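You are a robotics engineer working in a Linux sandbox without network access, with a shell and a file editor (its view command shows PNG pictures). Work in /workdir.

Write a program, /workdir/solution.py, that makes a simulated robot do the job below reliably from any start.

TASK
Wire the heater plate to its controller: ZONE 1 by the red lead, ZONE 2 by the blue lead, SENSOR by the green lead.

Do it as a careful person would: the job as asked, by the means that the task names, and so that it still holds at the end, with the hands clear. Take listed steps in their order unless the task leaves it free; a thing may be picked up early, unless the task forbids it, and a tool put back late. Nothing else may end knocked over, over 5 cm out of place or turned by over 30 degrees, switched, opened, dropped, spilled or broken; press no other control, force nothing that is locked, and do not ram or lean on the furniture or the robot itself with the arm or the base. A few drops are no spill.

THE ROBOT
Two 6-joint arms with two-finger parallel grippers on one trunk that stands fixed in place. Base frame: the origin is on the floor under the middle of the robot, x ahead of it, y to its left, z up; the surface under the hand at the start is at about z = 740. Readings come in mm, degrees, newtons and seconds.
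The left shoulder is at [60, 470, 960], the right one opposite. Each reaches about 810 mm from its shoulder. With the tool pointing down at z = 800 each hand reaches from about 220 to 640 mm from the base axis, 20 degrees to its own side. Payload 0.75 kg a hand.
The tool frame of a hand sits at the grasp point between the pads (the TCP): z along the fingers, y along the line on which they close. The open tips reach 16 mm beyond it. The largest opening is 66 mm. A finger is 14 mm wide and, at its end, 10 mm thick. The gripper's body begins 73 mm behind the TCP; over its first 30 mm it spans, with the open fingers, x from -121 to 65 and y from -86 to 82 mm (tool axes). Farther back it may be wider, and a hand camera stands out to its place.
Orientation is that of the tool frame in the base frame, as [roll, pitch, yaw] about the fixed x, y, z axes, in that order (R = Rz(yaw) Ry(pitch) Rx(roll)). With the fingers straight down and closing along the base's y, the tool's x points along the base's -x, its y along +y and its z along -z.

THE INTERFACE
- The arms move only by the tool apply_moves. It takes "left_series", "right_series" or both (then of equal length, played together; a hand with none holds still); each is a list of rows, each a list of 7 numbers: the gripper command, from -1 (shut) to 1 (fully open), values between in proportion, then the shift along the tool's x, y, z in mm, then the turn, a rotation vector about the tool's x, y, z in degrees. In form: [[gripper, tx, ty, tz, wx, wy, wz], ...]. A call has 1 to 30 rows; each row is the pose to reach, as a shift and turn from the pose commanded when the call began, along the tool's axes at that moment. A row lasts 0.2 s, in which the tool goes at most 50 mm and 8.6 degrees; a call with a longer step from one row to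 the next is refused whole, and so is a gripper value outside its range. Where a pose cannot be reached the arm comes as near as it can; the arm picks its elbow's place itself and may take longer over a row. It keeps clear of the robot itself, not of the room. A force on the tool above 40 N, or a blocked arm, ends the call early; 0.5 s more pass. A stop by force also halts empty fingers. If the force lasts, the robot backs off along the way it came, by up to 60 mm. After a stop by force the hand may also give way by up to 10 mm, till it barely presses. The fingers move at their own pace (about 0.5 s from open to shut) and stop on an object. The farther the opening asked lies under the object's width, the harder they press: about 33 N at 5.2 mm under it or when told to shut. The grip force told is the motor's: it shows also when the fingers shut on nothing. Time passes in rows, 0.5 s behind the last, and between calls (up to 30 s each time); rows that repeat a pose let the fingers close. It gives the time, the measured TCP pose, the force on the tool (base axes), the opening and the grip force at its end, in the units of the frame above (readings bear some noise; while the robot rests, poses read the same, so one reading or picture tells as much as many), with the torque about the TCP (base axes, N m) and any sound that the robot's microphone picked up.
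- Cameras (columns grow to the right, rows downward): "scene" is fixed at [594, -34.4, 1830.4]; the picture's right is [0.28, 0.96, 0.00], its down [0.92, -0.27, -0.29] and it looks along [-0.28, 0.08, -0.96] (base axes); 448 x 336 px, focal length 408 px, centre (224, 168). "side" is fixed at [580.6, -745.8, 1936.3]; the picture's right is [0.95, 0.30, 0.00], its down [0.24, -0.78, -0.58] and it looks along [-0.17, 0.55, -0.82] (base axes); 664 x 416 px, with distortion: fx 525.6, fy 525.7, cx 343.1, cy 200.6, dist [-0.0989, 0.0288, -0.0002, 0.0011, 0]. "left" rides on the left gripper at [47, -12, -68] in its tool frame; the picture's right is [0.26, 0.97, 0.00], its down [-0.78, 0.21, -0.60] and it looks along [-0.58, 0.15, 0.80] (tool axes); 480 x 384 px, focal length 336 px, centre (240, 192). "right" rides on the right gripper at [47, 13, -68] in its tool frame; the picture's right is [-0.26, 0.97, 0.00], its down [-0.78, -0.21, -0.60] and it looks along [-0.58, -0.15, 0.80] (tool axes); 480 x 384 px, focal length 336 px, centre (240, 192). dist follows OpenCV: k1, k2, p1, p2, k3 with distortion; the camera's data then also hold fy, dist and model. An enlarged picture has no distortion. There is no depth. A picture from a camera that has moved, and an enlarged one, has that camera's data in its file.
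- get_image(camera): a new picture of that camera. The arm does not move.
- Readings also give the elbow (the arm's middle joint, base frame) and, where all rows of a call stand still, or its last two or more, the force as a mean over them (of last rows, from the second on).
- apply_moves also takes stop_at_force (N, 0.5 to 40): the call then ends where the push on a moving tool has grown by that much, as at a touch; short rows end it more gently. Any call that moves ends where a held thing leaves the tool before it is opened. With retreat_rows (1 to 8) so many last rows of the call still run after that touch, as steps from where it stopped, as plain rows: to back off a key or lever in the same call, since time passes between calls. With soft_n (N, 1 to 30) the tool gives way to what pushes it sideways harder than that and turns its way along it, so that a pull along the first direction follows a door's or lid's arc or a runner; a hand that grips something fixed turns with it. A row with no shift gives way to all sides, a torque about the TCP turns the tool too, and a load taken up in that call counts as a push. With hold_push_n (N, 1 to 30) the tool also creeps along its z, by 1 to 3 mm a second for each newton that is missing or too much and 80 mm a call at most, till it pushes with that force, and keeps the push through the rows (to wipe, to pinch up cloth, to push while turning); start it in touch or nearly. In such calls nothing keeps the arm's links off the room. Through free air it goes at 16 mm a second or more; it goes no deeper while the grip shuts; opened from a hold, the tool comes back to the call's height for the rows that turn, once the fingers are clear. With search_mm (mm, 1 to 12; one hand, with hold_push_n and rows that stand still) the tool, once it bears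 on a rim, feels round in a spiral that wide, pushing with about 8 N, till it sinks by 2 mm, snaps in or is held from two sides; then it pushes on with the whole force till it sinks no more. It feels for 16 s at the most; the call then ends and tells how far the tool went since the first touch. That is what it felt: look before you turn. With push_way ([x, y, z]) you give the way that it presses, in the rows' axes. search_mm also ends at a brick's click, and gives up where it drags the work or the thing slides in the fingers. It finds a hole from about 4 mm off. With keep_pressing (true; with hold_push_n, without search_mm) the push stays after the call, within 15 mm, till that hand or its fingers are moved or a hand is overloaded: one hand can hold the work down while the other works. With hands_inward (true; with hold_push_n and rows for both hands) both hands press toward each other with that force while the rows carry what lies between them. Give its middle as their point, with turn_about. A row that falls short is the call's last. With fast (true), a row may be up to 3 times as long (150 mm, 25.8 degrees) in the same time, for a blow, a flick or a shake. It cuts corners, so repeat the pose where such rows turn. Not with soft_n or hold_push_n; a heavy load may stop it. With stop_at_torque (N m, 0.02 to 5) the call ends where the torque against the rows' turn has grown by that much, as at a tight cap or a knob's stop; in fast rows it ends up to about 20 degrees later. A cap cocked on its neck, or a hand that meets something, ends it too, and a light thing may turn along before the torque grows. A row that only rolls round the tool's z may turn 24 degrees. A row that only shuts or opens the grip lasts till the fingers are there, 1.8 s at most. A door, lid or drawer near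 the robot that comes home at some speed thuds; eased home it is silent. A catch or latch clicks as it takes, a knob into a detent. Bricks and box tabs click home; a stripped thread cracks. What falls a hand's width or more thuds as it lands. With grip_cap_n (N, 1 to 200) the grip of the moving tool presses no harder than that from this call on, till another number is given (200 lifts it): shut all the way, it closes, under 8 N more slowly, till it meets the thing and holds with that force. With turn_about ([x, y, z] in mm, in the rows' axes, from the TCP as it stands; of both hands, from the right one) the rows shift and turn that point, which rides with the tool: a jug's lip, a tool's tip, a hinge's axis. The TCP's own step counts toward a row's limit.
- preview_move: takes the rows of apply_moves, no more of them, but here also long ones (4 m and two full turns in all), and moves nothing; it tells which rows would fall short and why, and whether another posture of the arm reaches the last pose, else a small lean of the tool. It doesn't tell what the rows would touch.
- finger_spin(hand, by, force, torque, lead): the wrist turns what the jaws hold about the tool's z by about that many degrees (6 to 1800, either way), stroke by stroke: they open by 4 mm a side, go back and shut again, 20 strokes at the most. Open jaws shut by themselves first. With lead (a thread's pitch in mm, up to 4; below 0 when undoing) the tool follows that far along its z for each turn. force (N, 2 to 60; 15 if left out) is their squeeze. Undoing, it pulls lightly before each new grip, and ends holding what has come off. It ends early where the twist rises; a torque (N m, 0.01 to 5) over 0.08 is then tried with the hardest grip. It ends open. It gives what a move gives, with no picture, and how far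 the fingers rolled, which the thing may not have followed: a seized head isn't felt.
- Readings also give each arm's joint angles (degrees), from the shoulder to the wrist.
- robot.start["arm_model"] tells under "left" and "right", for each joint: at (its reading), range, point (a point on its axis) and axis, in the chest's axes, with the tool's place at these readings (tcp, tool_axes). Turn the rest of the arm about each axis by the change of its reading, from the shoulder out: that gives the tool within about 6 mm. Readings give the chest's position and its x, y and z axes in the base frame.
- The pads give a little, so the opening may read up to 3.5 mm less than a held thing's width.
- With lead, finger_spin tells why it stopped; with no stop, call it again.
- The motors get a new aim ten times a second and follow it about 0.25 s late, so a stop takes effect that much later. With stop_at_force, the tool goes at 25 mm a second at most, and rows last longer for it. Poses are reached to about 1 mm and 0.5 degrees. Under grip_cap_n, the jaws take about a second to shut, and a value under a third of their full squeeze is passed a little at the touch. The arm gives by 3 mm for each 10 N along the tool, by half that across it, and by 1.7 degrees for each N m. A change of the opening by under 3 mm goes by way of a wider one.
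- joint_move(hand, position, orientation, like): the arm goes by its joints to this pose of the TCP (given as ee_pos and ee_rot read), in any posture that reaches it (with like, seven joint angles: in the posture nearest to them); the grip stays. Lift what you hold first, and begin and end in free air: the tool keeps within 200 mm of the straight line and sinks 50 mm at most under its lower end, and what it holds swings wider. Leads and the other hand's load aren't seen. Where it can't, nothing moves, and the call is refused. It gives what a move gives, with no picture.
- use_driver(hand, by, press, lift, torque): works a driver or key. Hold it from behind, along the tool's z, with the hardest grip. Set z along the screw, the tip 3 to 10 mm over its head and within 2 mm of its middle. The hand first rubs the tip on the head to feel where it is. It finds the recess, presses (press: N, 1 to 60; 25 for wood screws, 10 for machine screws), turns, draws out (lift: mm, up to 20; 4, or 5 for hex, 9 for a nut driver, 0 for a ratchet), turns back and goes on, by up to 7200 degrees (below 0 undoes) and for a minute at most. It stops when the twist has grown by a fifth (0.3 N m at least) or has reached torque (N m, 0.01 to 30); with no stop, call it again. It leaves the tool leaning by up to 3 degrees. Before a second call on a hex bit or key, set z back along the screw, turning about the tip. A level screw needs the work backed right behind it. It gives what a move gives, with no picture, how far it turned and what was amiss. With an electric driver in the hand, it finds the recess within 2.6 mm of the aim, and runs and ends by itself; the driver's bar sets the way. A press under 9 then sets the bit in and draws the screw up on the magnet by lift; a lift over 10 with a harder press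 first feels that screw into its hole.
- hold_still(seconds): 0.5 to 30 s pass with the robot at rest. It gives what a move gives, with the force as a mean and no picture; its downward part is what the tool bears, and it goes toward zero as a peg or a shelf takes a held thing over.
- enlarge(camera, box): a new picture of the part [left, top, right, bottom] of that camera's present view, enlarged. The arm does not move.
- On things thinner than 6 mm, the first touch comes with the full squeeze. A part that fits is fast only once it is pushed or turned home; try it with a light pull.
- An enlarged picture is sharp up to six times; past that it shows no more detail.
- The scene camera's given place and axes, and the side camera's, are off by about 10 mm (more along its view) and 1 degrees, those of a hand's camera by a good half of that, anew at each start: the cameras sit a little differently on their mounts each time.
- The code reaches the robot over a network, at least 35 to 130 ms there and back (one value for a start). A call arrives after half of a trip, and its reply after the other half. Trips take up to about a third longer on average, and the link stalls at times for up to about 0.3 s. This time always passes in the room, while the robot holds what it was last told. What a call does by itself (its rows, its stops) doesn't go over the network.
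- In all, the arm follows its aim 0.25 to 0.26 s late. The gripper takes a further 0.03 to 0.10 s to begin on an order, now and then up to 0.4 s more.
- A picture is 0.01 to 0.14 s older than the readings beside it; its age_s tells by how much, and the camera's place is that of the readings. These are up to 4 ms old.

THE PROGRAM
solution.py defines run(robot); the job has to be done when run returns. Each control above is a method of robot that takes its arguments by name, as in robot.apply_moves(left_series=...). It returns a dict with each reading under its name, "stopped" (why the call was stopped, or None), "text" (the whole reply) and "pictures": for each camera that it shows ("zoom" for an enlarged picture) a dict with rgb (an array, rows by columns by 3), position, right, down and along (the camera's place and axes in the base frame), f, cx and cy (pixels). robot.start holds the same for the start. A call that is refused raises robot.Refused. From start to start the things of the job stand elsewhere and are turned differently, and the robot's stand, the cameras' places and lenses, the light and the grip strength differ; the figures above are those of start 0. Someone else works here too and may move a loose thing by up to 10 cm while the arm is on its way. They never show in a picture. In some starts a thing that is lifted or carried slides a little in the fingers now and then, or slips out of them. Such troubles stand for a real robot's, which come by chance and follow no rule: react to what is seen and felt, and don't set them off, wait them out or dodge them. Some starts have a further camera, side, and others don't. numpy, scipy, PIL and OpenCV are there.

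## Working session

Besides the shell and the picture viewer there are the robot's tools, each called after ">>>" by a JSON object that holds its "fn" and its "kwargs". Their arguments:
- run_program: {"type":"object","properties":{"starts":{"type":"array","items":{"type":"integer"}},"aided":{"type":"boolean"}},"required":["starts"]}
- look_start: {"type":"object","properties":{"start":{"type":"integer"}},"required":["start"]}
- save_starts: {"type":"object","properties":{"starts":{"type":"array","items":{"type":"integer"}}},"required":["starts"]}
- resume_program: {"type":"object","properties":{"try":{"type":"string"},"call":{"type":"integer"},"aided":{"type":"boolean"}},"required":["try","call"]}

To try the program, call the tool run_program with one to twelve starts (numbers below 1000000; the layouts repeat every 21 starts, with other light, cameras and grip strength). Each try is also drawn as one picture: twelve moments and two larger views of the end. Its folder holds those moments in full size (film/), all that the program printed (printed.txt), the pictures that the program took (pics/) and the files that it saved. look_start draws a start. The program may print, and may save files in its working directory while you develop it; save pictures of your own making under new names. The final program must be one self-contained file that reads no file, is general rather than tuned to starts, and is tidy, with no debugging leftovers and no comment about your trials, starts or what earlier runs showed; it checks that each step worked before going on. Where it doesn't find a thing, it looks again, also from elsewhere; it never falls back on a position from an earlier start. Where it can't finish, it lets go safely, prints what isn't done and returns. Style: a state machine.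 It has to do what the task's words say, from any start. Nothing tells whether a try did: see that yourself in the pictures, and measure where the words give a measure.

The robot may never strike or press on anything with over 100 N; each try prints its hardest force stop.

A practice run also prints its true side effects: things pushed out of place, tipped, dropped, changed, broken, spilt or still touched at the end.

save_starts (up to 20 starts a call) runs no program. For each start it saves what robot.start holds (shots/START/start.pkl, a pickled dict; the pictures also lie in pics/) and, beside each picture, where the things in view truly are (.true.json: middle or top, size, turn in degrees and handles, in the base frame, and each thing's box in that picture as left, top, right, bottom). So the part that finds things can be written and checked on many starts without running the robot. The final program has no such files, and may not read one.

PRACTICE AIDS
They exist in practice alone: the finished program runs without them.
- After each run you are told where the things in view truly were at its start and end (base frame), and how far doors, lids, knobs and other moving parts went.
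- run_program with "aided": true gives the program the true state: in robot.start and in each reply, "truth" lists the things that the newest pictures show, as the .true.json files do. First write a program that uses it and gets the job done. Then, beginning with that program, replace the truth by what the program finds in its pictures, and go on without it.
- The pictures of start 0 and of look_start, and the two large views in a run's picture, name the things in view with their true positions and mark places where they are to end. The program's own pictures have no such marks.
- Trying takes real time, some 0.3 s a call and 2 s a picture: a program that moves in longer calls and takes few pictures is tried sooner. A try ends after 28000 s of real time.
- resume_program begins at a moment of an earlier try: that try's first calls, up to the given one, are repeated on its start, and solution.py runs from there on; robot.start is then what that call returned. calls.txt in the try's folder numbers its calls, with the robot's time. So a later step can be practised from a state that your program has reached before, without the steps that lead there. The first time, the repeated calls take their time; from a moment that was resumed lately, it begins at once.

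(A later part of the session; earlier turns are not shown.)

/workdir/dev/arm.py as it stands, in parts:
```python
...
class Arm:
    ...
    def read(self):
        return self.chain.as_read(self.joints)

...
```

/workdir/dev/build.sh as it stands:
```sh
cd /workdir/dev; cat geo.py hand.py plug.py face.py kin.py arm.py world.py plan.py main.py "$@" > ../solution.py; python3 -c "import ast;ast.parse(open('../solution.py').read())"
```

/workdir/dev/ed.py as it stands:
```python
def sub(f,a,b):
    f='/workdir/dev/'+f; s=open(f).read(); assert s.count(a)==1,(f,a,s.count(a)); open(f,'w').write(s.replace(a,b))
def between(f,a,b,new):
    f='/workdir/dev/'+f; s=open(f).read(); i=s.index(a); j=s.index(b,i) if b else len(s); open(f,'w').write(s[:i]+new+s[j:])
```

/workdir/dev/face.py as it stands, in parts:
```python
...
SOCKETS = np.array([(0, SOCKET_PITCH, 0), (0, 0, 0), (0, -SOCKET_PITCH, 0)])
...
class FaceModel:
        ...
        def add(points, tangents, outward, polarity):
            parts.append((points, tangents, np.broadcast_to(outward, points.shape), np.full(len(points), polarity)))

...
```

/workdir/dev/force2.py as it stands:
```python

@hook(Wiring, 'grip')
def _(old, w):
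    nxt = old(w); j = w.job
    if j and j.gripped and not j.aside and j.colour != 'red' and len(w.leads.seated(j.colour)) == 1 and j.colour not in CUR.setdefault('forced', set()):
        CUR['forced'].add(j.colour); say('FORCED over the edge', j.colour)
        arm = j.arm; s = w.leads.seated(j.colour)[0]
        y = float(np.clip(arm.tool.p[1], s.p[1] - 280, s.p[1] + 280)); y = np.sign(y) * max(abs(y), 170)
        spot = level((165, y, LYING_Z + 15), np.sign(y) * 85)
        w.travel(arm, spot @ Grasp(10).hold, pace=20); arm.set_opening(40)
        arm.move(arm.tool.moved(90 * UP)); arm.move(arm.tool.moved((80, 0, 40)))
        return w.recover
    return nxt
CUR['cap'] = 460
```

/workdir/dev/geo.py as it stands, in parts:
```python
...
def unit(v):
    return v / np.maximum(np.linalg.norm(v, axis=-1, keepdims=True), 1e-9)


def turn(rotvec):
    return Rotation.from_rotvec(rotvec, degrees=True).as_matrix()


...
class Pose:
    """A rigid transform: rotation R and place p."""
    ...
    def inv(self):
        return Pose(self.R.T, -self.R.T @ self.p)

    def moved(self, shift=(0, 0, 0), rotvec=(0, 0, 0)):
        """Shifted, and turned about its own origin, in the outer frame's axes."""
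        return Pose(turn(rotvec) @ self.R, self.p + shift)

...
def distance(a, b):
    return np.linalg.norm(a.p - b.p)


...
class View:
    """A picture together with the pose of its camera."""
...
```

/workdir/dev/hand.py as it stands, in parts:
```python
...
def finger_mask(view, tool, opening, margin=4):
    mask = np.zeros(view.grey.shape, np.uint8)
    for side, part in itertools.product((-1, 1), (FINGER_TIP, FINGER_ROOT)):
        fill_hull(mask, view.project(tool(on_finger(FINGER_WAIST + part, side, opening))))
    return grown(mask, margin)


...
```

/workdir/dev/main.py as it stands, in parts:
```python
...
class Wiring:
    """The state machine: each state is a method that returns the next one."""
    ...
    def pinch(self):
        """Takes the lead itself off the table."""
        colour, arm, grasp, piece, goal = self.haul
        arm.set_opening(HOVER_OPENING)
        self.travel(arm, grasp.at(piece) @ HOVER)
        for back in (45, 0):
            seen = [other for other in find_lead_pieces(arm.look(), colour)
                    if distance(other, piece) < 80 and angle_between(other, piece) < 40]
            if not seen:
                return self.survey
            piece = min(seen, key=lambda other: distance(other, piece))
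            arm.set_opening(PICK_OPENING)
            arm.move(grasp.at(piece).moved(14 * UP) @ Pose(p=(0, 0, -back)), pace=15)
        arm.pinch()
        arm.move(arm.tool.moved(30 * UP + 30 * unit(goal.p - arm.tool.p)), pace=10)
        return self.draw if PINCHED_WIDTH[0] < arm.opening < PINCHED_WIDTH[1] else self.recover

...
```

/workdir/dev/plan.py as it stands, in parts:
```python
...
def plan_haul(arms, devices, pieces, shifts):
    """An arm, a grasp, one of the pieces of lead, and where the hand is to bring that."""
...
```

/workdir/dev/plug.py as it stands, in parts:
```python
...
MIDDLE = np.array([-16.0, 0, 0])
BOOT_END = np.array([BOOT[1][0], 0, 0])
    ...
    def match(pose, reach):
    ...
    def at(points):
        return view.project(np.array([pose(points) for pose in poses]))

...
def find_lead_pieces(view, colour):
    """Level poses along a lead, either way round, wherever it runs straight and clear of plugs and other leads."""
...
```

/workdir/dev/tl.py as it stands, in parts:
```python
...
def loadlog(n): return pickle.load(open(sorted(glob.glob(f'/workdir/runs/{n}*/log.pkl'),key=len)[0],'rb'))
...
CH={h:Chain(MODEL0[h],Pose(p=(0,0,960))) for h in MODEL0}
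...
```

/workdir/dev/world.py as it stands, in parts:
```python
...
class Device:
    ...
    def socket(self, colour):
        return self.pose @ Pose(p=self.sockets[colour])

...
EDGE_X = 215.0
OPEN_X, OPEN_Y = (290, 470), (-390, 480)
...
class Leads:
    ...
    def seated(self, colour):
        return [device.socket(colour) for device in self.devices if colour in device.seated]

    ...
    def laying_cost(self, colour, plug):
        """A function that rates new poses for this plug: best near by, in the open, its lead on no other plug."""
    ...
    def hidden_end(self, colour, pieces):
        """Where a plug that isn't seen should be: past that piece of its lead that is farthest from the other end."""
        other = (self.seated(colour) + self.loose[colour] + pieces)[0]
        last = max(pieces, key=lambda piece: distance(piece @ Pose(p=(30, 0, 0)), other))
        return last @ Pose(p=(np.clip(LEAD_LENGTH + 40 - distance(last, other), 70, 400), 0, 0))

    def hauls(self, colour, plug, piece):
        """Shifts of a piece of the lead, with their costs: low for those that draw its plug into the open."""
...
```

View /workdir/dev/v.png

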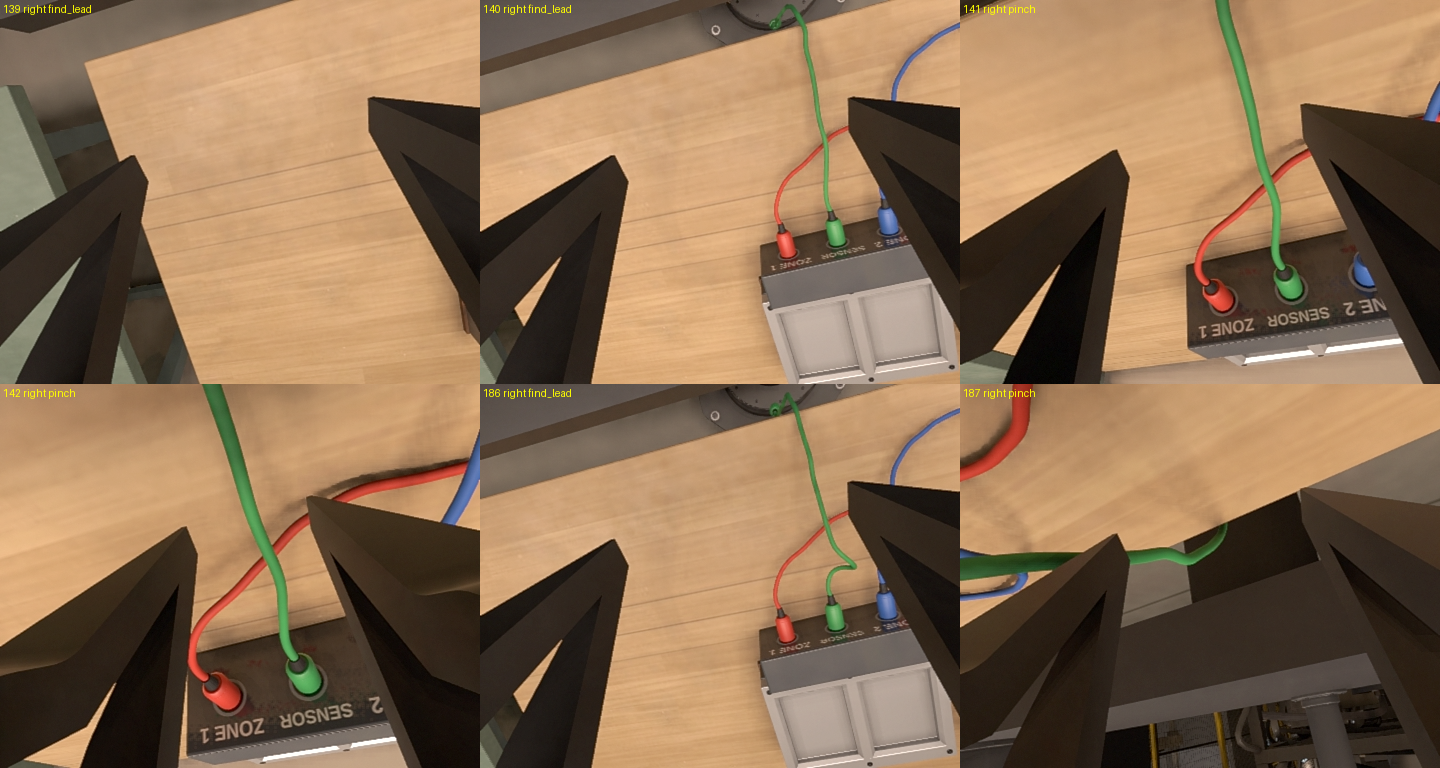

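```bash
cd /workdir/dev; python3 - <<'E'
from tl import *
L=loadlog('031_start2')
for i,(k,h,d) in enumerate(L):
    if k=='pic' and d['n']==187:
        t=Pose(*d['tool']); print(t.p, t.R, d['q'])
        m=L[i-1][2]; print(m['q0'],m['aims'][[0,len(m['aims'])//4,len(m['aims'])//2,-1]],m['q'],m['stopped'])
        print(CH[h].limits)
E
sed -n '/def wrist_angles/,/^$/p;/def inverse/,/^$/p' kin.py
```

```text
[325.64 -89.02 827.4 ] [[ 0.84 -0.29 -0.46]
 [-0.27 -0.96  0.12]
 [-0.48  0.02 -0.88]] [  43.7   41.7   77.1   27.1   79.2 -125.9]
[ 50.2  18.7  60.6  16.8 112.7  56.4] [[  50.38   17.61   61.03   16.64  112.43   56.24]
 [  47.56   22.72   56.34   21.32  112.94    5.46]
 [  45.43   28.44   48.2    25.85  116.24  -50.41]
 [  43.7    41.53   77.87   27.1    78.89 -126.54]] [  43.7   41.7   77.1   27.1   79.2 -125.9] None
[[-175.  175.]
 [-104.   70.]
 [   2.  178.]
 [-175.  175.]
 [-105.  126.]
 [-175.  175.]]
    def wrist_angles(self, tool):
        """By how many degrees the wrist is bent, and the forearm rolled, with the elbow up."""
        along, stretch = unit(tool(self.wrist) - self.shoulder), self.stretch(tool)
        under = unit(along * along[2] - UP)
        cosine = (stretch ** 2 + self.forearm ** 2 - self.upper_arm ** 2) / (2 * stretch * self.forearm)
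        dip = np.arccos(np.clip(cosine, -1, 1))
        a, b, aside = np.array([along, under, np.cross(along, under)]) @ tool.R[:, 2]
        ahead, inward = a * np.cos(dip) + b * np.sin(dip), b * np.cos(dip) - a * np.sin(dip)
        bend, roll = np.degrees([np.arccos(np.clip(ahead, -1, 1)), np.arctan2(abs(aside), inward)])
        return bend - max(self.offsets[4], 0), roll

    def inverse(self, target, joints):
        """Joint angles near the given ones that reach the target, and by how much they miss it."""
        scale = np.array([1, 1, 1, 4, 4, 4.0])
        for _ in range(25):
            tool, jacobian = self.forward(joints)
            miss = tool.way_to(target) * scale
            if np.linalg.norm(miss) < 0.02:
                break
            jacobian = jacobian * scale[:, None]
            step = np.linalg.solve(jacobian.T @ jacobian + 0.02 * np.eye(6), jacobian.T @ miss)
            joints = np.clip(joints + step * min(1, 20 / np.abs(step).max()), *self.limits.T)
        return joints, np.linalg.norm(miss)
```

```bash
cd /workdir/dev; head -30 t40.py t41.py t42.py; cat shim.py force.py
```

```text
==> t40.py <==
from tl import *
import os
MODELS=[FaceModel(False,-42,84),FaceModel(True,-44.2,36)]
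labels=["ZONE 1","ZONE 2","SENSOR"]
def like(view, model, face):
    looks = [[cv2.GaussianBlur(cv2.resize(word, size, interpolation=cv2.INTER_AREA), (0, 0), 1.2)
              for size in itertools.product(range(121, 140, 3), (30, 35))] for word in map(lettering, labels)]
    L=np.zeros((3,3)); S=[]
    for slot, socket in enumerate(SOCKETS):
        image, seen = flatten(view, face @ Pose(p=socket), np.arange(31, -31, -0.4), np.arange(36, 15, -0.4))
        S.append(seen.mean())
        image = image if model.dark else -image
        L[:, slot] = [max(cv2.matchTemplate(image, look, cv2.TM_CCOEFF_NORMED).max() for look in sizes) for sizes in looks]
    return L,np.array(S)
for run in sys.argv[1:]:
  for d in sorted(glob.glob(f'/workdir/runs/{run}*')):
    if not os.path.exists(d+'/log.pkl'): continue
    L=pickle.load(open(d+'/log.pkl','rb'))
    for k,h,a in L:
        if k=='pic' and a['state']=='read_faces':
            tool=Pose(*a['tool']); v=View(a['picture'],tool@Pose(*a['mount'])); v.hidden=finger_mask(v,tool,a['opening'])
            for mi,m in enumerate(MODELS):
                f=find_face(v,m)
                if f is not None:
                    Lk,S=like(v,m,f)
                    rows=np.arange(3)
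                    second,best=sorted(itertools.permutations(rows),key=lambda s:Lk[rows,s].sum())[-2:]
                    print(os.path.basename(d),a['n'],h,mi,'face',f.p.round(),round(f.yaw),'tool',tool.p.round(),round((tool@Pose(np.diag([-1,1,-1]))).yaw),'seen',S,'best',np.array(best),Lk[rows,best],'margin %.2f'%(Lk[rows,best].sum()-Lk[rows,second].sum()))

==> t41.py <==
from tl import *
import os
from PIL import Image
for n,c in (('266_left','blue'),('266_left','green'),('272_left','green'),('272_left','blue')):
    P=json.load(open(f'/workdir/runs/026_start102/pics/{n}.json')); P['rgb']=np.array(Image.open(f'/workdir/runs/026_start102/pics/{n}.png').convert('RGB'))
    v=View(P,campose(P))
    for p in find_plugs(v,c):
        p=unrolled(p,UP); print(n,c,p.p,round(p.yaw),neighbour_offset(v,p,c),crossing_lead(v,p,c))
for d in sorted(glob.glob('/workdir/runs/02[0-5]*')):
    if not os.path.exists(d+'/log.pkl'): continue
    L=[a for k,h,a in pickle.load(open(d+'/log.pkl','rb')) if k=='pic']
    for a,b in zip(L,L[1:]):
        if a['state']=='hover' and b['state']=='descend':
            tool=Pose(*a['tool']); v=View(a['picture'],tool@Pose(*a['mount'])); v.hidden=finger_mask(v,tool,a['opening'])
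            p=Pose(*b['plug']); o=neighbour_offset(v,p,a['colour']); c=crossing_lead(v,p,a['colour'])
            if o or c: print(os.path.basename(d),a['n'],a['colour'],round(o,1),c)

==> t42.py <==
from tl import *
import os,re
for f in ('arm','world'): exec(open(f'/workdir/dev/{f}.py').read())
SL={'red':(0,2),'blue':(1,0),'green':(2,1)}
for d in sorted(glob.glob('/workdir/runs/02[3-5]*'),key=lambda d:int(d.split('start')[1])%21):
    if not os.path.exists(d+'/log.pkl'): continue
    L=[a for k,h,a in pickle.load(open(d+'/log.pkl','rb')) if k=='pic']
    known={c:[] for c in SL}; done=set(); out=[]; pending=None
    for i,a in enumerate(L):
        T=a['truth'] or []
        if a['state']=='verify' and a['colour'] not in done:
            c=a['colour']; done.add(c); faces=[Pose(*f) for f in a['faces']]
            s=[faces[k]@Pose(p=SOCKETS[SL[c][k]]) for k in (0,1)]
            k=a['device']; pl=sorted(before[c],key=lambda p:-p.p[1])
            if len(pl)==2:
                w=[(distance(s[j],pl[1-j]),lead_line(s[j],pl[1-j])[:,0].min()) for j in (0,1)]
                mids=[t['centre'][0] for b in L[i:i+5] for t in b['truth'] or [] if t['name']==c+' lead']
                out.append('%s %s %3d x%3d (true %3s) alt %3d x%3d'%(c[0],'CH'[k],*w[k],int(mids[0]) if mids else '-',*w[1-k]))
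        for t in T:
            c=t['name'].split()[0]
            if t['name'].endswith('plug') and t['centre'][2]<756:
                p=level(t['centre'],t['yaw']+90)@Pose(p=(16,0,0))
                known[c]=[p]+sorted([q for q in known[c] if distance(q,p)>130],key=lambda q:-distance(q,p))[:1]
        if a['state']=='hover': before={c:list(v) for c,v in known.items()}
    print('%2d'%(int(d.split('start')[1])%21),' | '.join(out))

SHIM = {'chest axes': [[1.0, 0.0, 0.0], [0.0, 1.0, 0.0], [0.0, 0.0, 1.0]], 'chest position': [-0.0, -0.0, 960.4]}
@hook(globals(), 'run')
def _(old, robot):
    if 'chest axes' not in robot.start or len(robot.start.get('pictures', ())) < 2:
        r = dict(robot.start); r.update(robot.apply_moves(left_series=[[1, 0, 0, 0, 0, 0, 0]] * 3, right_series=[[1, 0, 0, 0, 0, 0, 0]] * 3))
        r['pictures'] = {h: robot.get_image(camera=h)['pictures'][h] for h in ('left', 'right')}
        for k, v in SHIM.items(): r.setdefault(k, v)
        robot.start = r
    return old(robot)
@hook(Wiring, 'survey')
def _(old, w):
    if not CUR.get('inspected'):
        CUR['inspected'] = True; w.inspect()
    return old(w)

@hook(Wiring, 'plan')
def _(old, w):
    j = w.job; key = (j.colour, j.device.name)
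    if not j.aside and not j.in_socket and key not in CUR.setdefault('forced', set()):
        CUR['forced'].add(key); say('FORCED', key); w.leads.forget(j.colour, j.plug); return w.find_lead
    return old(w)
```

```bash
cd /workdir/dev; python3 - <<'E'
from ed import *
between('world.py','    def hauls(self',None,'''    def hauls(self, colour, plug, piece):
        """Shifts of a piece of the lead, with their costs: low for those that draw its plug into the open.

        None of them pulls on a plug that is home.
        """
        cost, length = self.laying_cost(colour, plug), distance(piece, plug)
        stiffness = np.exp(-(length / 170) ** 2)
        at_risk = [end for end in self.loose[colour] if distance(end, plug) > 130 and end.p[0] < EDGE_X + 150]
        for size, heading in itertools.product((70, 130, 200, 270, 340), range(0, 360, 15)):
            shift = size * turn([0, 0, heading])[:, 0]
            spot = piece.moved(shift)
            if any(distance(spot, socket) > distance(piece, socket) - 10 for socket in self.seated(colour)):
                continue
            drawn = max(distance(spot, plug) - length, 0) * unit(spot.p - plug.p)
            end = plug.moved(stiffness * shift + (1 - stiffness) * drawn)
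            outside = np.linalg.norm(end.p[:2] - np.clip(end.p[:2], *np.transpose([OPEN_X, OPEN_Y])))
            shoved = sum(max(distance(piece, other) - distance(spot, other) - 30, 0) for other in at_risk)
            faults = outside + shoved + max(EDGE_X + 100 - spot.p[0], 0) + max(60 - distance(end, plug), 0)
            yield cost(end) + length / 30 + faults / 3, shift
''')
E
cat > t44.py <<'E'
"""replay of find_lead planning: t44.py RUN"""
from tl import *
import re,time
for f in ('arm','world','plan','main'): exec(compile(open(f'/workdir/dev/{f}.py').read(),f,'exec'))
class R: start=pickle.load(open(sorted(glob.glob('/workdir/shots/*/start.pkl'))[0],'rb'))
SL={'red':(0,2),'blue':(1,0),'green':(2,1)}
for run in sys.argv[1:]:
  L=[(h,a) for k,h,a in loadlog(run) if k=='pic']
  groups=[list(g) for s,g in itertools.groupby(L,key=lambda x:x[1]['state']) if s=='find_lead']
  colours=[l.split()[1] for l in re.findall(r'PINCH.*\n(  haul.*)',open(f'/workdir/runs/{run}/log.txt').read())]
  prev=None
  for g in groups:
    w=Wiring(R); a=g[0][1]
    for k,d in enumerate(w.devices):
        d.pose=Pose(*a['faces'][k]); d.sockets={c:SOCKETS[SL[c][k]] for c in SL}
    T={}
    for h,b in L:
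        if b['n']>g[-1][1]['n']: break
        for t in b['truth'] or []:
            if t['name'].endswith('plug') and t['centre'][2]>775:
                c=t['name'].split()[0]
                for d in w.devices:
                    if np.linalg.norm(d.socket(c)(MIDDLE)-t['centre'])<25: d.seated.add(c)
    half=[c for c in SL if len(w.leads.seated(c))==1]
    if not half: continue
    c=half[0]; pieces=[]
    for h,b in g:
        tool=Pose(*b['tool']); v=View(b['picture'],tool@Pose(*b['mount'])); v.hidden=finger_mask(v,tool,b['opening'])
        pieces+=[p for p in find_lead_pieces(v,c) if p.p[0]>EDGE_X+20]
    if not pieces: print(run,a['n'],c,'no pieces'); continue
    plug=w.leads.hidden_end(c,pieces)
    ps=[p for p in pieces if unit(plug.inv()(p.p))[0]<-0.6]
    t0=time.time(); ch=plan_haul(w.arms,w.devices,ps,functools.partial(w.leads.hauls,c,plug))
    print(run,a['n'],c,'socket',w.leads.seated(c)[0].p[:2].round(),'plug',plug.p[:2].round(),round(plug.yaw),len(ps),'%.1fs'%(time.time()-t0),ch and (ch[0].name,ch[1].angles,ch[2].p[:2].round(),round(ch[2].yaw),(ch[3].p-ch[1].at(ch[2]).p)[:2].round()))
E
python3 t44.py 031_start2 031_start9 031_start17 031_start18
```

```text
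Traceback (most recent call last):
  File "/workdir/dev/t44.py", line 13, in <module>
    w=Wiring(R); a=g[0][1]
  File "main", line 65, in __init__
  File "arm", line 47, in __init__
KeyError: 'arm_model'
```

```bash
cd /workdir/dev; sed -i "s/^SL=/R.start['arm_model']=MODEL0\nSL=/" t44.py; python3 t44.py 031_start2 031_start9 031_start17 031_start18
```

```text
031_start2 137 green socket [474. -50.] plug [-87.  12.] 169 28 4.7s ('right', array([4, 0, 0, 0]), array([280., -57.]), -4, array([ 141., -141.]))
031_start2 183 green socket [474. -49.] plug [-79.  31.] 164 22 4.4s ('right', array([4, 0, 0, 0]), array([281., -71.]), -8, array([ 141., -141.]))
031_start2 228 green socket [474. -49.] plug [-81.  29.] 164 24 3.6s ('right', array([4, 0, 0, 0]), array([281., -69.]), -7, array([ 141., -141.]))
031_start2 273 green socket [474. -49.] plug [-91. -90.] -173 24 3.3s ('right', array([4, 0, 0, 0]), array([281., -68.]), -7, array([ 141., -141.]))
031_start2 318 green socket [474. -49.] plug [-80.  34.] 164 24 3.7s ('right', array([4, 0, 0, 0]), array([281., -68.]), -7, array([ 141., -141.]))
031_start2 407 green socket [474. -49.] plug [-80.  31.] 164 24 3.5s ('right', array([4, 0, 0, 0]), array([281., -69.]), -8, array([ 141., -141.]))
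031_start2 452 green socket [474. -49.] plug [-90. -90.] -172 24 3.1s ('right', array([4, 0, 0, 0]), array([281., -70.]), -7, array([ 141., -141.]))
031_start9 105 blue socket [519. 105.] plug [-47.  74.] 180 24 2.3s ('left', array([4, 0, 0, 0]), array([280.,  89.]), 4, array([240., 240.]))
031_start9 128 blue socket [519. 105.] plug [-13. 281.] 153 34 3.8s ('left', array([4, 0, 0, 0]), array([277., 134.]), -26, array([191., 191.]))
031_start9 224 blue socket [478. -80.] plug [-84. -10.] 176 22 1.9s ('right', array([16,  0,  0,  0]), array([319., -47.]), -8, array([126.,  34.]))
031_start9 272 blue socket [478. -80.] plug [ -64. -134.] -160 4 0.2s ('left', array([28,  0,  0,  0]), array([241., -25.]), -160, array([89., 91.]))
031_start9 320 blue socket [478. -80.] plug [ -62. -136.] -160 6 0.3s ('left', array([28,  0,  0,  0]), array([241., -23.]), -160, array([89., 91.]))
031_start9 367 blue socket [478. -80.] plug [ -63. -134.] -160 6 0.5s ('left', array([28,  0,  0,  0]), array([241., -24.]), -160, array([89., 91.]))
031_start9 415 blue socket [478. -81.] plug [ -69. -120.] -163 10 0.7s ('left', array([28,  0,  0,  0]), array([236., -27.]), -163, array([123.,  33.]))
031_start17 86 blue socket [548. 196.] plug [-12.  99.] -169 30 3.3s ('left', array([  4, -20,   0,   0]), array([277., 151.]), 13, array([240., 240.]))
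031_start17 143 blue socket [548. 196.] plug [-13. 105.] -171 30 2.5s ('left', array([  4, -20,   0,   0]), array([276., 151.]), 14, array([240., 240.]))
031_start17 161 blue socket [548. 196.] plug [-13. 107.] -171 24 2.5s ('left', array([  4, -20,   0,   0]), array([277., 152.]), 14, array([240., 240.]))
031_start17 232 blue socket [549. 196.] plug [ -9. 277.] 180 42 3.7s ('left', array([4, 0, 0, 0]), array([280., 276.]), 6, array([294., 170.]))
031_start17 242 blue socket [549. 196.] plug [ 95. 246.] -137 70 8.7s ('left', array([28,  0,  0,  0]), array([249., 378.]), -128, array([232., 133.]))
031_start18 67 blue socket [576. -83.] plug [123. 255.] 153 40 4.5s ('left', array([16,  0,  0,  0]), array([323., 168.]), -26, array([ 141., -141.]))
031_start18 115 blue socket [576. -84.] plug [ 79. 153.] 174 36 3.4s ('left', array([ 4, 20,  0,  0]), array([278., 132.]), -6, array([173., 100.]))
031_start18 196 green socket [537. 101.] plug [-29. 149.] 176 22 3.0s ('left', array([4, 0, 0, 0]), array([280., 125.]), -6, array([191., 191.]))
031_start18 242 green socket [537. 101.] plug [  7. 306.] 160 48 10.8s ('left', array([4, 0, 0, 0]), array([273., 190.]), -32, array([294., 170.]))
031_start18 300 green socket [537. 101.] plug [-25. 159.] 168 40 9.3s ('left', array([28,  0,  0,  0]), array([244., 114.]), -178, array([238., 240.]))
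```

```bash
cd /workdir/dev; python3 - <<'E'
from ed import *
sub('main.py','''            if not seen:
                return self.survey
            piece = min(seen, key=lambda other: distance(other, piece))
''','''            piece = min(seen, key=lambda other: distance(other, piece), default=piece)
''')
E
sh build.sh dbg.py force2.py
```

```text
(no output)
```

>>> {"fn": "run_program", "kwargs": {"starts": [2,9,5,10,0,6], "aided": true}}

```text
start 2: the program ran to its end; ended at 814 s after 539 calls; force stops 0; side effects: none; picture: runs/032_start2/film.png
truly, at the start (base frame, mm): red lead middle [427.0, -19.0, 744.0]; red plug middle [454.0, 255.0, 749.0], turned -37.0 degrees; red plug middle [479.0, -290.0, 749.0], turned -137.0 degrees; blue lead middle [337.0, 50.0, 744.0]; blue plug middle [377.0, 323.0, 749.0], turned -40.0 degrees; blue plug middle [377.0, -223.0, 749.0], turned -140.0 degrees; green lead middle [248.0, 80.0, 744.0]; green plug middle [285.0, 353.0, 749.0], turned -40.0 degrees; green plug middle [290.0, -192.0, 749.0], turned -139.0 degrees; heat controller middle [634.0, 228.0, 805.0], turned -85.0 degrees; heater plate middle [583.0, -44.0, 781.0], turned -86.0 degrees
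truly, at the end (base frame, mm): red lead middle [422.0, 107.0, 763.0]; red plug middle [548.0, 316.0, 784.0], turned -97.0 degrees; red plug middle [460.0, -114.0, 785.0], turned -87.0 degrees; blue lead middle [372.0, 179.0, 770.0]; blue plug middle [537.0, 256.0, 784.0], turned -98.0 degrees; blue plug middle [452.0, 10.0, 784.0], turned -85.0 degrees; green lead middle [359.0, 81.0, 760.0]; green plug middle [535.0, 193.0, 785.0], turned -96.0 degrees; green plug middle [456.0, -52.0, 784.0], turned -87.0 degrees; heat controller middle [632.0, 245.0, 805.0], turned -96.0 degrees
pics 185 {'search': 2, 'hover': 11, 'grip': 11, 'set_down': 2, 'push': 6, 'recover': 3, 'find_lead': 1, 'draw': 1, 'inspect': 3}

start 9: the program ran to its end; ended at 1847 s after 1250 calls; force stops 6, the hardest at 40 N; side effects: none; picture: runs/032_start9/film.png
truly, at the start (base frame, mm): red lead middle [449.0, -63.0, 745.0]; red plug middle [452.0, 217.0, 749.0], turned -31.0 degrees; red plug middle [533.0, -321.0, 749.0], turned -131.0 degrees; blue lead middle [337.0, -50.0, 744.0]; blue plug middle [377.0, 223.0, 749.0], turned -40.0 degrees; blue plug middle [377.0, -323.0, 749.0], turned -140.0 degrees; green lead middle [234.0, -28.0, 744.0]; green plug middle [267.0, 245.0, 749.0], turned -39.0 degrees; green plug middle [279.0, -300.0, 749.0], turned -139.0 degrees; heat controller middle [585.0, 116.0, 805.0], turned -80.0 degrees; heater plate middle [578.0, -148.0, 781.0], turned -92.0 degrees
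truly, at the end (base frame, mm): red lead middle [358.0, -23.0, 763.0]; red plug middle [491.0, 178.0, 784.0], turned -87.0 degrees; red plug middle [449.0, -206.0, 784.0], turned -89.0 degrees; blue lead middle [408.0, 2.0, 773.0]; blue plug middle [496.0, 117.0, 784.0], turned -89.0 degrees; blue plug middle [454.0, -81.0, 785.0], turned 88.0 degrees; green lead middle [276.0, -40.0, 722.0]; green plug middle [175.0, -78.0, 509.0], turned 68.0 degrees; green plug middle [500.0, 54.0, 785.0], turned -85.0 degrees; heater plate middle [578.0, -148.0, 781.0], turned -92.0 degrees; heat controller middle [587.0, 123.0, 805.0], turned -86.0 degrees
CAP
Not done: the green lead isn't in SENSOR of the heater plate.
pics 468 {'search': 13, 'hover': 15, 'grip': 15, 'set_down': 4, 'push': 10, 'recover': 6, 'find_lead': 7, 'draw': 6, 'inspect': 9}

start 5: the program ran to its end; ended at 1665 s after 1118 calls; force stops 2, the hardest at 40 N; side effects: none; picture: runs/032_start5/film.png
truly, at the start (base frame, mm): red lead middle [307.0, 210.0, 744.0]; red plug middle [287.0, 485.0, 749.0], turned -28.0 degrees; red plug middle [404.0, -48.0, 749.0], turned -128.0 degrees; blue lead middle [393.0, 0.0, 744.0]; blue plug middle [466.0, 266.0, 749.0], turned -47.0 degrees; blue plug middle [398.0, -275.0, 749.0], turned -147.0 degrees; green lead middle [258.0, 117.0, 744.0]; green plug middle [317.0, 386.0, 750.0], turned -44.0 degrees; green plug middle [279.0, -158.0, 749.0], turned -144.0 degrees
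truly, at the end (base frame, mm): red lead middle [412.0, 124.0, 772.0]; red plug middle [522.0, 318.0, 784.0], turned -72.0 degrees; red plug middle [545.0, -66.0, 785.0], turned -118.0 degrees; blue lead middle [344.0, 90.0, 751.0]; blue plug middle [174.0, 148.0, 603.0], turned 61.0 degrees; blue plug middle [605.0, 42.0, 785.0], turned -118.0 degrees; green lead middle [327.0, 91.0, 739.0]; green plug middle [159.0, 144.0, 575.0], turned 126.0 degrees; green plug middle [576.0, -11.0, 785.0], turned -119.0 degrees; heat controller middle [629.0, 289.0, 805.0], turned -71.0 degrees
CAP
Not done: the blue lead isn't in ZONE 2 of the controller.
Not done: the green lead isn't in SENSOR of the controller.
pics 461 {'search': 19, 'hover': 8, 'grip': 8, 'set_down': 3, 'push': 7, 'recover': 2, 'find_lead': 10, 'draw': 1, 'inspect': 10}

start 10: the program ran to its end; ended at 1855 s after 1157 calls; force stops 0; side effects: hw green lead a on the floor; picture: runs/032_start10/film.png
truly, at the start (base frame, mm): red lead middle [446.0, -90.0, 744.0]; red plug middle [456.0, 185.0, 749.0], turned -34.0 degrees; red plug middle [514.0, -358.0, 749.0], turned -134.0 degrees; blue lead middle [316.0, 108.0, 744.0]; blue plug middle [372.0, 378.0, 749.0], turned -44.0 degrees; blue plug middle [339.0, -166.0, 749.0], turned -143.0 degrees; green lead middle [261.0, -73.0, 744.0]; green plug middle [283.0, 202.0, 749.0], turned -36.0 degrees; green plug middle [317.0, -342.0, 749.0], turned -136.0 degrees; heater plate middle [599.0, -77.0, 781.0], turned -90.0 degrees; heat controller middle [607.0, 166.0, 805.0], turned -87.0 degrees
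truly, at the end (base frame, mm): red lead middle [378.0, 42.0, 759.0]; red plug middle [515.0, 230.0, 784.0], turned -89.0 degrees; red plug middle [471.0, -140.0, 785.0], turned -87.0 degrees; blue lead middle [416.0, 34.0, 777.0]; blue plug middle [513.0, 169.0, 785.0], turned -91.0 degrees; blue plug middle [473.0, -14.0, 785.0], turned -91.0 degrees; green lead middle [292.0, -60.0, 16.0]; green plug middle [189.0, -41.0, 9.0], turned -23.0 degrees; heat controller middle [607.0, 170.0, 805.0], turned -89.0 degrees
CAP
Not done: the green lead isn't in SENSOR of the controller.
Not done: the green lead isn't in SENSOR of the heater plate.
pics 469 {'search': 18, 'hover': 9, 'grip': 9, 'set_down': 2, 'push': 6, 'recover': 3, 'find_lead': 9, 'draw': 4, 'inspect': 9}

start 0: the program ran to its end; ended at 1006 s after 642 calls; force stops 0; side effects: none; picture: runs/032_start0/film.png
truly, at the start (base frame, mm): red lead middle [464.0, 121.0, 744.0]; red plug middle [530.0, 389.0, 749.0], turned -46.0 degrees; red plug middle [475.0, -154.0, 749.0], turned -146.0 degrees; blue lead middle [299.0, 73.0, 744.0]; blue plug middle [342.0, 346.0, 749.0], turned -41.0 degrees; blue plug middle [335.0, -200.0, 749.0], turned -141.0 degrees; green lead middle [353.0, -79.0, 748.0]; green plug middle [435.0, 186.0, 749.0], turned -48.0 degrees; green plug middle [358.0, -354.0, 749.0], turned -148.0 degrees; heat controller middle [583.0, 199.0, 805.0], turned -78.0 degrees
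truly, at the end (base frame, mm): red lead middle [409.0, 29.0, 760.0]; red plug middle [481.0, 240.0, 785.0], turned -78.0 degrees; red plug middle [560.0, -152.0, 785.0], turned -93.0 degrees; blue lead middle [391.0, 65.0, 763.0]; blue plug middle [494.0, 179.0, 785.0], turned 102.0 degrees; blue plug middle [565.0, -28.0, 785.0], turned -94.0 degrees; green lead middle [395.0, -20.0, 765.0]; green plug middle [508.0, 119.0, 785.0], turned -78.0 degrees; green plug middle [562.0, -90.0, 785.0], turned -93.0 degrees; heat controller middle [583.0, 199.0, 805.0], turned -78.0 degrees
pics 226 {'search': 4, 'hover': 12, 'grip': 11, 'set_down': 3, 'push': 6, 'recover': 2, 'find_lead': 2, 'draw': 2, 'inspect': 3}

start 6: the program ran to its end; ended at 1942 s after 1216 calls; force stops 1, the hardest at 40 N; side effects: none; picture: runs/032_start6/film.png
truly, at the start (base frame, mm): red lead middle [412.0, 169.0, 744.0]; red plug middle [455.0, 442.0, 749.0], turned -41.0 degrees; red plug middle [448.0, -104.0, 749.0], turned -141.0 degrees; blue lead middle [370.0, 36.0, 744.0]; blue plug middle [442.0, 302.0, 750.0], turned -47.0 degrees; blue plug middle [376.0, -239.0, 749.0], turned -147.0 degrees; green lead middle [265.0, 123.0, 744.0]; green plug middle [320.0, 394.0, 749.0], turned -43.0 degrees; green plug middle [289.0, -151.0, 749.0], turned -143.0 degrees; heat controller middle [607.0, 272.0, 805.0], turned -114.0 degrees; heater plate middle [620.0, 0.0, 781.0], turned -82.0 degrees
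truly, at the end (base frame, mm): red lead middle [461.0, 155.0, 771.0]; red plug middle [550.0, 368.0, 785.0], turned -112.0 degrees; red plug middle [503.0, -78.0, 785.0], turned -85.0 degrees; blue lead middle [395.0, 214.0, 778.0]; blue plug middle [524.0, 313.0, 785.0], turned -116.0 degrees; blue plug middle [486.0, 44.0, 785.0], turned -84.0 degrees; green lead middle [387.0, 161.0, 760.0]; green plug middle [498.0, 257.0, 785.0], turned -115.0 degrees; green plug middle [495.0, -18.0, 785.0], turned -82.0 degrees; heat controller middle [607.0, 274.0, 805.0], turned -115.0 degrees
pics 455 {'search': 16, 'hover': 13, 'grip': 13, 'set_down': 2, 'push': 9, 'recover': 4, 'find_lead': 7, 'draw': 4, 'inspect': 9}
```

```bash
cd /workdir/dev; for r in 032_start10 032_start9 032_start5 032_start6 032_start2; do echo == $r; python3 - $r <<'E'
import sys,re
pic=0;on=False;st='';out=[]
for l in open(f'/workdir/runs/{sys.argv[1]}/log.txt'):
    m=re.match(r' +#(\d+)',l)
    if m: pic=int(m.group(1))
    if re.match('[A-Z_]+ ',l): st=l.split()[0]
    if l.startswith('FORCED'): on=True; out.append(f'\nFORCED {l.split()[-1]}@{pic}')
    if not on: continue
    if st=='FIND_LEAD' and l.startswith(st): out.append(f'F@{pic}')
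    if 'haul' in l and st=='DRAW': out.append('\n  '+re.sub(r' +',' ',l.strip().split(' tool')[0])[5:].replace('749.5]',']').replace('t0.0',''))
    if 'heard' in l: out.append(st.lower()+':'+(l.split()[1] if l.split()[1]!='None' else 'F40' if 'force' in l else 'slip'))
print(' '.join(out))
E
done
```

```text
== 032_start10

FORCED blue@69 F@111 
  blue left [4 0 0 0] [267.2 144.1 ] y-3.5  [225.4 241.3 9.5] opening 3.8 push:snap push:snap 
FORCED green@156 forced:thud F@196 
  green right [28 0 0 0] [253.4 -71.7 ] y167.1  [ 258.2 -244.5 10.4] opening 4.1 draw:slip F@242 
  green right [4 0 0 0] [ 263.8 -113.1 ] y-0.2  [ 126.4 -141.4 9.5] opening 4.0 F@288 
  green right [4 0 0 0] [ 262.1 -131. ] y9.1  [ 126.6 -143.8 9.5] opening 3.7 draw:pop set_down:thud, F@341 F@379 F@417 F@451
== 032_start9

FORCED blue@67 F@71 F@109 
  blue left [4 0 0 0] [263.1 87.2 ] y-3.3  [225.4 241.3 9.5] opening 3.7 push:snap push:snap 
FORCED green@168 forced:thud grip:pop push:snap F@217 
  green right [28 0 0 0] [ 255.1 -138.4 ] y175.8  [ 118.2 -174.5 10.4] opening 4.1 draw:F40 F@264 
  green right [ 4 -20 0 0] [ 263.6 -182.7 ] y21.4  [ 127.5 -147.4 9.5] opening 4.3 draw:F40 grip:pop push:snap F@318 pinch:F40 
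  green right [ 4 -20 0 0] [ 264.7 -166.6 ] y14.6  [ 126.9 -145.7 9.5] opening 4.0 draw:F40 grip:pop push:snap F@374 pinch:F40 
  green right [4 0 0 0] [ 262.4 -188.6 ] y5.9  [ 126.5 -143. 9.5] opening 4.0 draw:F40 F@421 
  green right [ 4 -20 0 0] [ 264.6 -187.1 ] y17.1  [ 127.1 -146.3 9.5] opening 3.8 draw:pop push:snap
== 032_start5

FORCED blue@76 F@118 
  blue left [28 0 0 0] [442.3 118.4 ] y-20.3  [ 16.6 -119.2 10.4] opening 4.1 draw:F40 F@166 F@204 F@242 F@280 F@318 push:F40 push:snap F@335 F@371 F@407 F@443
== 032_start6

FORCED blue@61 F@65 F@103 
  blue right [4 0 0 0] [263.3 17.6 ] y2.1  [ 175.9 -191.5 9.5] opening 3.9 grip:pop push:snap F@160 F@208 
  blue left [28 0 0 0] [277.2 22.1 ] y-151.7 t-0.0 [116. 181.8 10.4] opening 4.1 draw:F40 grip:pop push:snap F@282 
  blue left [16 0 0 0] [302.5 75.8 ] y-8.1  [107.5 36.2 10.4] opening 3.9 F@330 push:snap 
FORCED green@346 F@388 
  green left [28 0 0 0] [296.3 164.9 ] y-141.7 t-0.0 [184.3 305.7 10.4] opening 4.2 push:snap grip:pop push:snap push:snap
== 032_start2

FORCED blue@53 F@95 
  blue left [16 0 0 0] [309.1 140.6 ] y18.0  [152.7 288.8 10.4] opening 3.7 push:snap push:snap 
FORCED green@152 carry:thud push:snap
```

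```bash
cd /workdir/dev; python3 - <<'E'
from ed import *
sub('world.py','''            if any(distance(spot, socket) > distance(piece, socket) - 10 for socket in self.seated(colour)):
                continue
''','''            if any(distance(spot, boot) > distance(piece, boot) - 15 - 0.2 * size for boot in boots):
                continue
''')
sub('world.py','''        for size, heading in itertools.product((70, 130, 200, 270, 340)''','''        boots = [socket @ Pose(p=BOOT_END) for socket in self.seated(colour)]
        for size, heading in itertools.product((70, 115, 160, 215, 270, 340)''')
sub('world.py',"None of them pulls on a plug that is home.","Toward a plug that is home they leave slack, the more the farther they go.")
E
python3 t44.py 032_start10 032_start9 032_start6 032_start5; sh build.sh dbg.py force2.py
```

```text
032_start10 32 red socket [ 492. -139.] plug [619. 300.] 19 40 3.1s ('left', array([28,  0,  0,  0]), array([441., 238.]), 19, array([-132., -233.]))
032_start10 112 blue socket [536. 162.] plug [-30. 162.] 177 20 1.3s ('left', array([ 4, 20,  0,  0]), array([283., 143.]), -3, array([152., 152.]))
032_start10 197 green socket [492. -78.] plug [-67.   2.] 167 28 2.3s ('right', array([28,  0,  0,  0]), array([238., -68.]), 167, array([ 110., -112.]))
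032_start10 243 green socket [492. -77.] plug [ -71. -144.] -175 20 1.8s ('right', array([16,  0,  0,  0]), array([ 319., -113.]), 4, array([111., -30.]))
032_start10 289 green socket [492. -77.] plug [ -68. -165.] -174 22 1.9s ('right', array([4, 0, 0, 0]), array([ 278., -128.]), 9, array([ 80., 139.]))
032_start10 342 green no pieces
032_start10 380 green no pieces
032_start10 452 green no pieces
032_start9 72 blue socket [518. 104.] plug [-48. 101.] 177 20 1.3s ('left', array([4, 0, 0, 0]), array([279.,  84.]), -3, array([111., -30.]))
032_start9 110 blue socket [518. 105.] plug [-48. 105.] 177 20 1.3s ('left', array([4, 0, 0, 0]), array([279.,  86.]), -3, array([111., -30.]))
032_start9 218 green socket [ 477. -145.] plug [ -90. -113.] 176 20 1.1s ('right', array([4, 0, 0, 0]), array([ 279., -138.]), -1, array([ 81., -81.]))
032_start9 265 green socket [ 477. -145.] plug [ -81. -237.] -175 28 2.4s ('right', array([4, 0, 0, 0]), array([ 280., -205.]), 8, array([ 80., 139.]))
032_start9 319 green socket [ 477. -145.] plug [ -83. -146.] 172 24 1.9s ('right', array([4, 0, 0, 0]), array([ 280., -163.]), 15, array([81., 81.]))
032_start9 375 green socket [ 477. -144.] plug [ -85. -158.] 175 22 1.7s ('right', array([4, 0, 0, 0]), array([ 280., -162.]), 14, array([81., 81.]))
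032_start9 422 green socket [ 477. -144.] plug [ -79. -185.] 175 28 2.4s ('right', array([16,  0,  0,  0]), array([ 315., -209.]), 23, array([ 80., 139.]))
032_start6 66 blue socket [513.  42.] plug [-41. -56.] -163 10 1.0s ('left', array([4, 0, 0, 0]), array([280.,  38.]), 8, array([139.,  80.]))
032_start6 104 blue socket [512.  42.] plug [-42. -57.] -163 8 0.8s ('left', array([4, 0, 0, 0]), array([280.,  37.]), 8, array([139.,  80.]))
032_start6 161 blue socket [512.  42.] plug [ -15. -139.] -151 8 0.8s ('left', array([28,  0,  0,  0]), array([263.,  14.]), -151, array([111., 112.]))
032_start6 209 blue socket [511.  43.] plug [ -17. -136.] -152 8 0.8s ('left', array([28,  0,  0,  0]), array([263.,  14.]), -152, array([111., 112.]))
032_start6 283 blue socket [511.  43.] plug [-41.  32.] -168 28 2.2s ('left', array([16,  0,  0,  0]), array([318.,  74.]), -8, array([155.,  41.]))
032_start6 389 blue socket [511.  43.] plug [-46.  83.] -175 26 2.3s ('left', array([16,  0,  0,  0]), array([320., 110.]), -3, array([160.,   0.]))
032_start5 119 blue socket [623.  38.] plug [131. 314.] 165 34 3.0s ('left', array([28,  0,  0,  0]), array([457., 113.]), -20, array([102., -59.]))
032_start5 167 blue socket [623.  38.] plug [ 345. -361.] -117 20 0.3s None
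032_start5 205 blue socket [622.  37.] plug [ 344. -360.] -117 18 0.2s None
032_start5 243 blue socket [622.  38.] plug [ 342. -359.] -117 18 0.3s None
032_start5 281 blue socket [622.  38.] plug [ 342. -360.] -117 18 0.2s None
032_start5 336 blue socket [622.  38.] plug [160.  44.] -177 6 0.1s None
032_start5 372 blue socket [622.  38.] plug [143.   8.] -172 8 0.1s None
032_start5 408 blue socket [622.  38.] plug [142.  12.] -173 8 0.1s None
032_start5 444 blue socket [622.  38.] plug [143.  10.] -173 8 0.1s None
```

>>> {"fn": "run_program", "kwargs": {"starts": [9,10,6,2], "aided": true}}

```text
start 9: the program ran to its end; ended at 1732 s after 1135 calls; force stops 0; side effects: none; picture: runs/033_start9/film.png
truly, at the start (base frame, mm): red lead middle [449.0, -63.0, 745.0]; red plug middle [452.0, 217.0, 749.0], turned -31.0 degrees; red plug middle [533.0, -321.0, 749.0], turned -131.0 degrees; blue lead middle [337.0, -50.0, 744.0]; blue plug middle [377.0, 223.0, 749.0], turned -40.0 degrees; blue plug middle [377.0, -323.0, 749.0], turned -140.0 degrees; green lead middle [234.0, -28.0, 744.0]; green plug middle [267.0, 245.0, 749.0], turned -39.0 degrees; green plug middle [279.0, -300.0, 749.0], turned -139.0 degrees; heat controller middle [585.0, 116.0, 805.0], turned -80.0 degrees; heater plate middle [578.0, -148.0, 781.0], turned -92.0 degrees
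truly, at the end (base frame, mm): red lead middle [348.0, -35.0, 764.0]; red plug middle [485.0, 161.0, 785.0], turned -80.0 degrees; red plug middle [449.0, -206.0, 785.0], turned -91.0 degrees; blue lead middle [269.0, 70.0, 703.0]; blue plug middle [495.0, 100.0, 785.0], turned -80.0 degrees; blue plug middle [178.0, 73.0, 481.0], turned 83.0 degrees; green lead middle [269.0, 53.0, 704.0]; green plug middle [506.0, 39.0, 785.0], turned -80.0 degrees; green plug middle [167.0, 57.0, 481.0], turned 55.0 degrees; heater plate middle [578.0, -148.0, 781.0], turned -92.0 degrees; heat controller middle [585.0, 116.0, 805.0], turned -80.0 degrees
CAP
Not done: the blue lead isn't in ZONE 2 of the heater plate.
Not done: the green lead isn't in SENSOR of the heater plate.
pics 464 {'search': 18, 'hover': 7, 'grip': 7, 'set_down': 1, 'push': 5, 'recover': 2, 'find_lead': 10, 'draw': 4, 'inspect': 9}

start 10: the program ran to its end; ended at 1892 s after 1152 calls; force stops 0; side effects: none; picture: runs/033_start10/film.png
truly, at the start (base frame, mm): red lead middle [446.0, -90.0, 744.0]; red plug middle [456.0, 185.0, 749.0], turned -34.0 degrees; red plug middle [514.0, -358.0, 749.0], turned -134.0 degrees; blue lead middle [316.0, 108.0, 744.0]; blue plug middle [372.0, 378.0, 749.0], turned -44.0 degrees; blue plug middle [339.0, -166.0, 749.0], turned -143.0 degrees; green lead middle [261.0, -73.0, 744.0]; green plug middle [283.0, 202.0, 749.0], turned -36.0 degrees; green plug middle [317.0, -342.0, 749.0], turned -136.0 degrees; heater plate middle [599.0, -77.0, 781.0], turned -90.0 degrees; heat controller middle [607.0, 166.0, 805.0], turned -87.0 degrees
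truly, at the end (base frame, mm): red lead middle [372.0, 41.0, 760.0]; red plug middle [512.0, 222.0, 785.0], turned -87.0 degrees; red plug middle [472.0, -138.0, 785.0], turned -90.0 degrees; blue lead middle [280.0, 121.0, 718.0]; blue plug middle [515.0, 159.0, 785.0], turned -84.0 degrees; blue plug middle [173.0, 109.0, 505.0], turned 89.0 degrees; green lead middle [253.0, -116.0, 689.0]; green plug middle [174.0, -127.0, 453.0], turned 120.0 degrees; green plug middle [472.0, -77.0, 785.0], turned -88.0 degrees; heat controller middle [607.0, 166.0, 805.0], turned -87.0 degrees
CAP
Not done: the green lead isn't in SENSOR of the controller.
Not done: the blue lead isn't in ZONE 2 of the heater plate.
pics 463 {'search': 18, 'hover': 7, 'grip': 7, 'set_down': 1, 'push': 4, 'recover': 2, 'find_lead': 8, 'draw': 6, 'inspect': 7}

start 6: the program ran to its end; ended at 2077 s after 1190 calls; force stops 0; side effects: none; picture: runs/033_start6/film.png
truly, at the start (base frame, mm): red lead middle [412.0, 169.0, 744.0]; red plug middle [455.0, 442.0, 749.0], turned -41.0 degrees; red plug middle [448.0, -104.0, 749.0], turned -141.0 degrees; blue lead middle [370.0, 36.0, 744.0]; blue plug middle [442.0, 302.0, 750.0], turned -47.0 degrees; blue plug middle [376.0, -239.0, 749.0], turned -147.0 degrees; green lead middle [265.0, 123.0, 744.0]; green plug middle [320.0, 394.0, 749.0], turned -43.0 degrees; green plug middle [289.0, -151.0, 749.0], turned -143.0 degrees; heat controller middle [607.0, 272.0, 805.0], turned -114.0 degrees; heater plate middle [620.0, 0.0, 781.0], turned -82.0 degrees
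truly, at the end (base frame, mm): red lead middle [457.0, 154.0, 771.0]; red plug middle [548.0, 365.0, 785.0], turned -111.0 degrees; red plug middle [503.0, -78.0, 785.0], turned -84.0 degrees; blue lead middle [269.0, 111.0, 717.0]; blue plug middle [181.0, 152.0, 491.0], turned 106.0 degrees; blue plug middle [484.0, 44.0, 785.0], turned -85.0 degrees; green lead middle [276.0, 340.0, 718.0]; green plug middle [497.0, 254.0, 784.0], turned -114.0 degrees; green plug middle [180.0, 356.0, 509.0], turned 161.0 degrees; heat controller middle [607.0, 272.0, 805.0], turned -114.0 degrees
CAP
Not done: the blue lead isn't in ZONE 2 of the controller.
Not done: the green lead isn't in SENSOR of the heater plate.
pics 462 {'search': 21, 'hover': 10, 'grip': 7, 'set_down': 1, 'push': 4, 'recover': 2, 'find_lead': 9, 'draw': 8, 'inspect': 7}

start 2: the program ran to its end; ended at 1821 s after 1157 calls; force stops 1, the hardest at 40 N; side effects: none; picture: runs/033_start2/film.png
truly, at the start (base frame, mm): red lead middle [427.0, -19.0, 744.0]; red plug middle [454.0, 255.0, 749.0], turned -37.0 degrees; red plug middle [479.0, -290.0, 749.0], turned -137.0 degrees; blue lead middle [337.0, 50.0, 744.0]; blue plug middle [377.0, 323.0, 749.0], turned -40.0 degrees; blue plug middle [377.0, -223.0, 749.0], turned -140.0 degrees; green lead middle [248.0, 80.0, 744.0]; green plug middle [285.0, 353.0, 749.0], turned -40.0 degrees; green plug middle [290.0, -192.0, 749.0], turned -139.0 degrees; heat controller middle [634.0, 228.0, 805.0], turned -85.0 degrees; heater plate middle [583.0, -44.0, 781.0], turned -86.0 degrees
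truly, at the end (base frame, mm): red lead middle [394.0, 84.0, 759.0]; red plug middle [538.0, 282.0, 785.0], turned -85.0 degrees; red plug middle [460.0, -114.0, 785.0], turned -86.0 degrees; blue lead middle [307.0, 239.0, 742.0]; blue plug middle [543.0, 220.0, 784.0], turned -84.0 degrees; blue plug middle [183.0, 249.0, 562.0], turned 144.0 degrees; green lead middle [328.0, 175.0, 761.0]; green plug middle [547.0, 160.0, 785.0], turned -88.0 degrees; green plug middle [184.0, 187.0, 610.0], turned 148.0 degrees; heat controller middle [634.0, 228.0, 805.0], turned -85.0 degrees
CAP
Not done: the blue lead isn't in ZONE 2 of the heater plate.
Not done: the green lead isn't in SENSOR of the heater plate.
pics 463 {'search': 16, 'hover': 8, 'grip': 7, 'set_down': 1, 'push': 4, 'recover': 3, 'find_lead': 8, 'draw': 7, 'inspect': 8}
```

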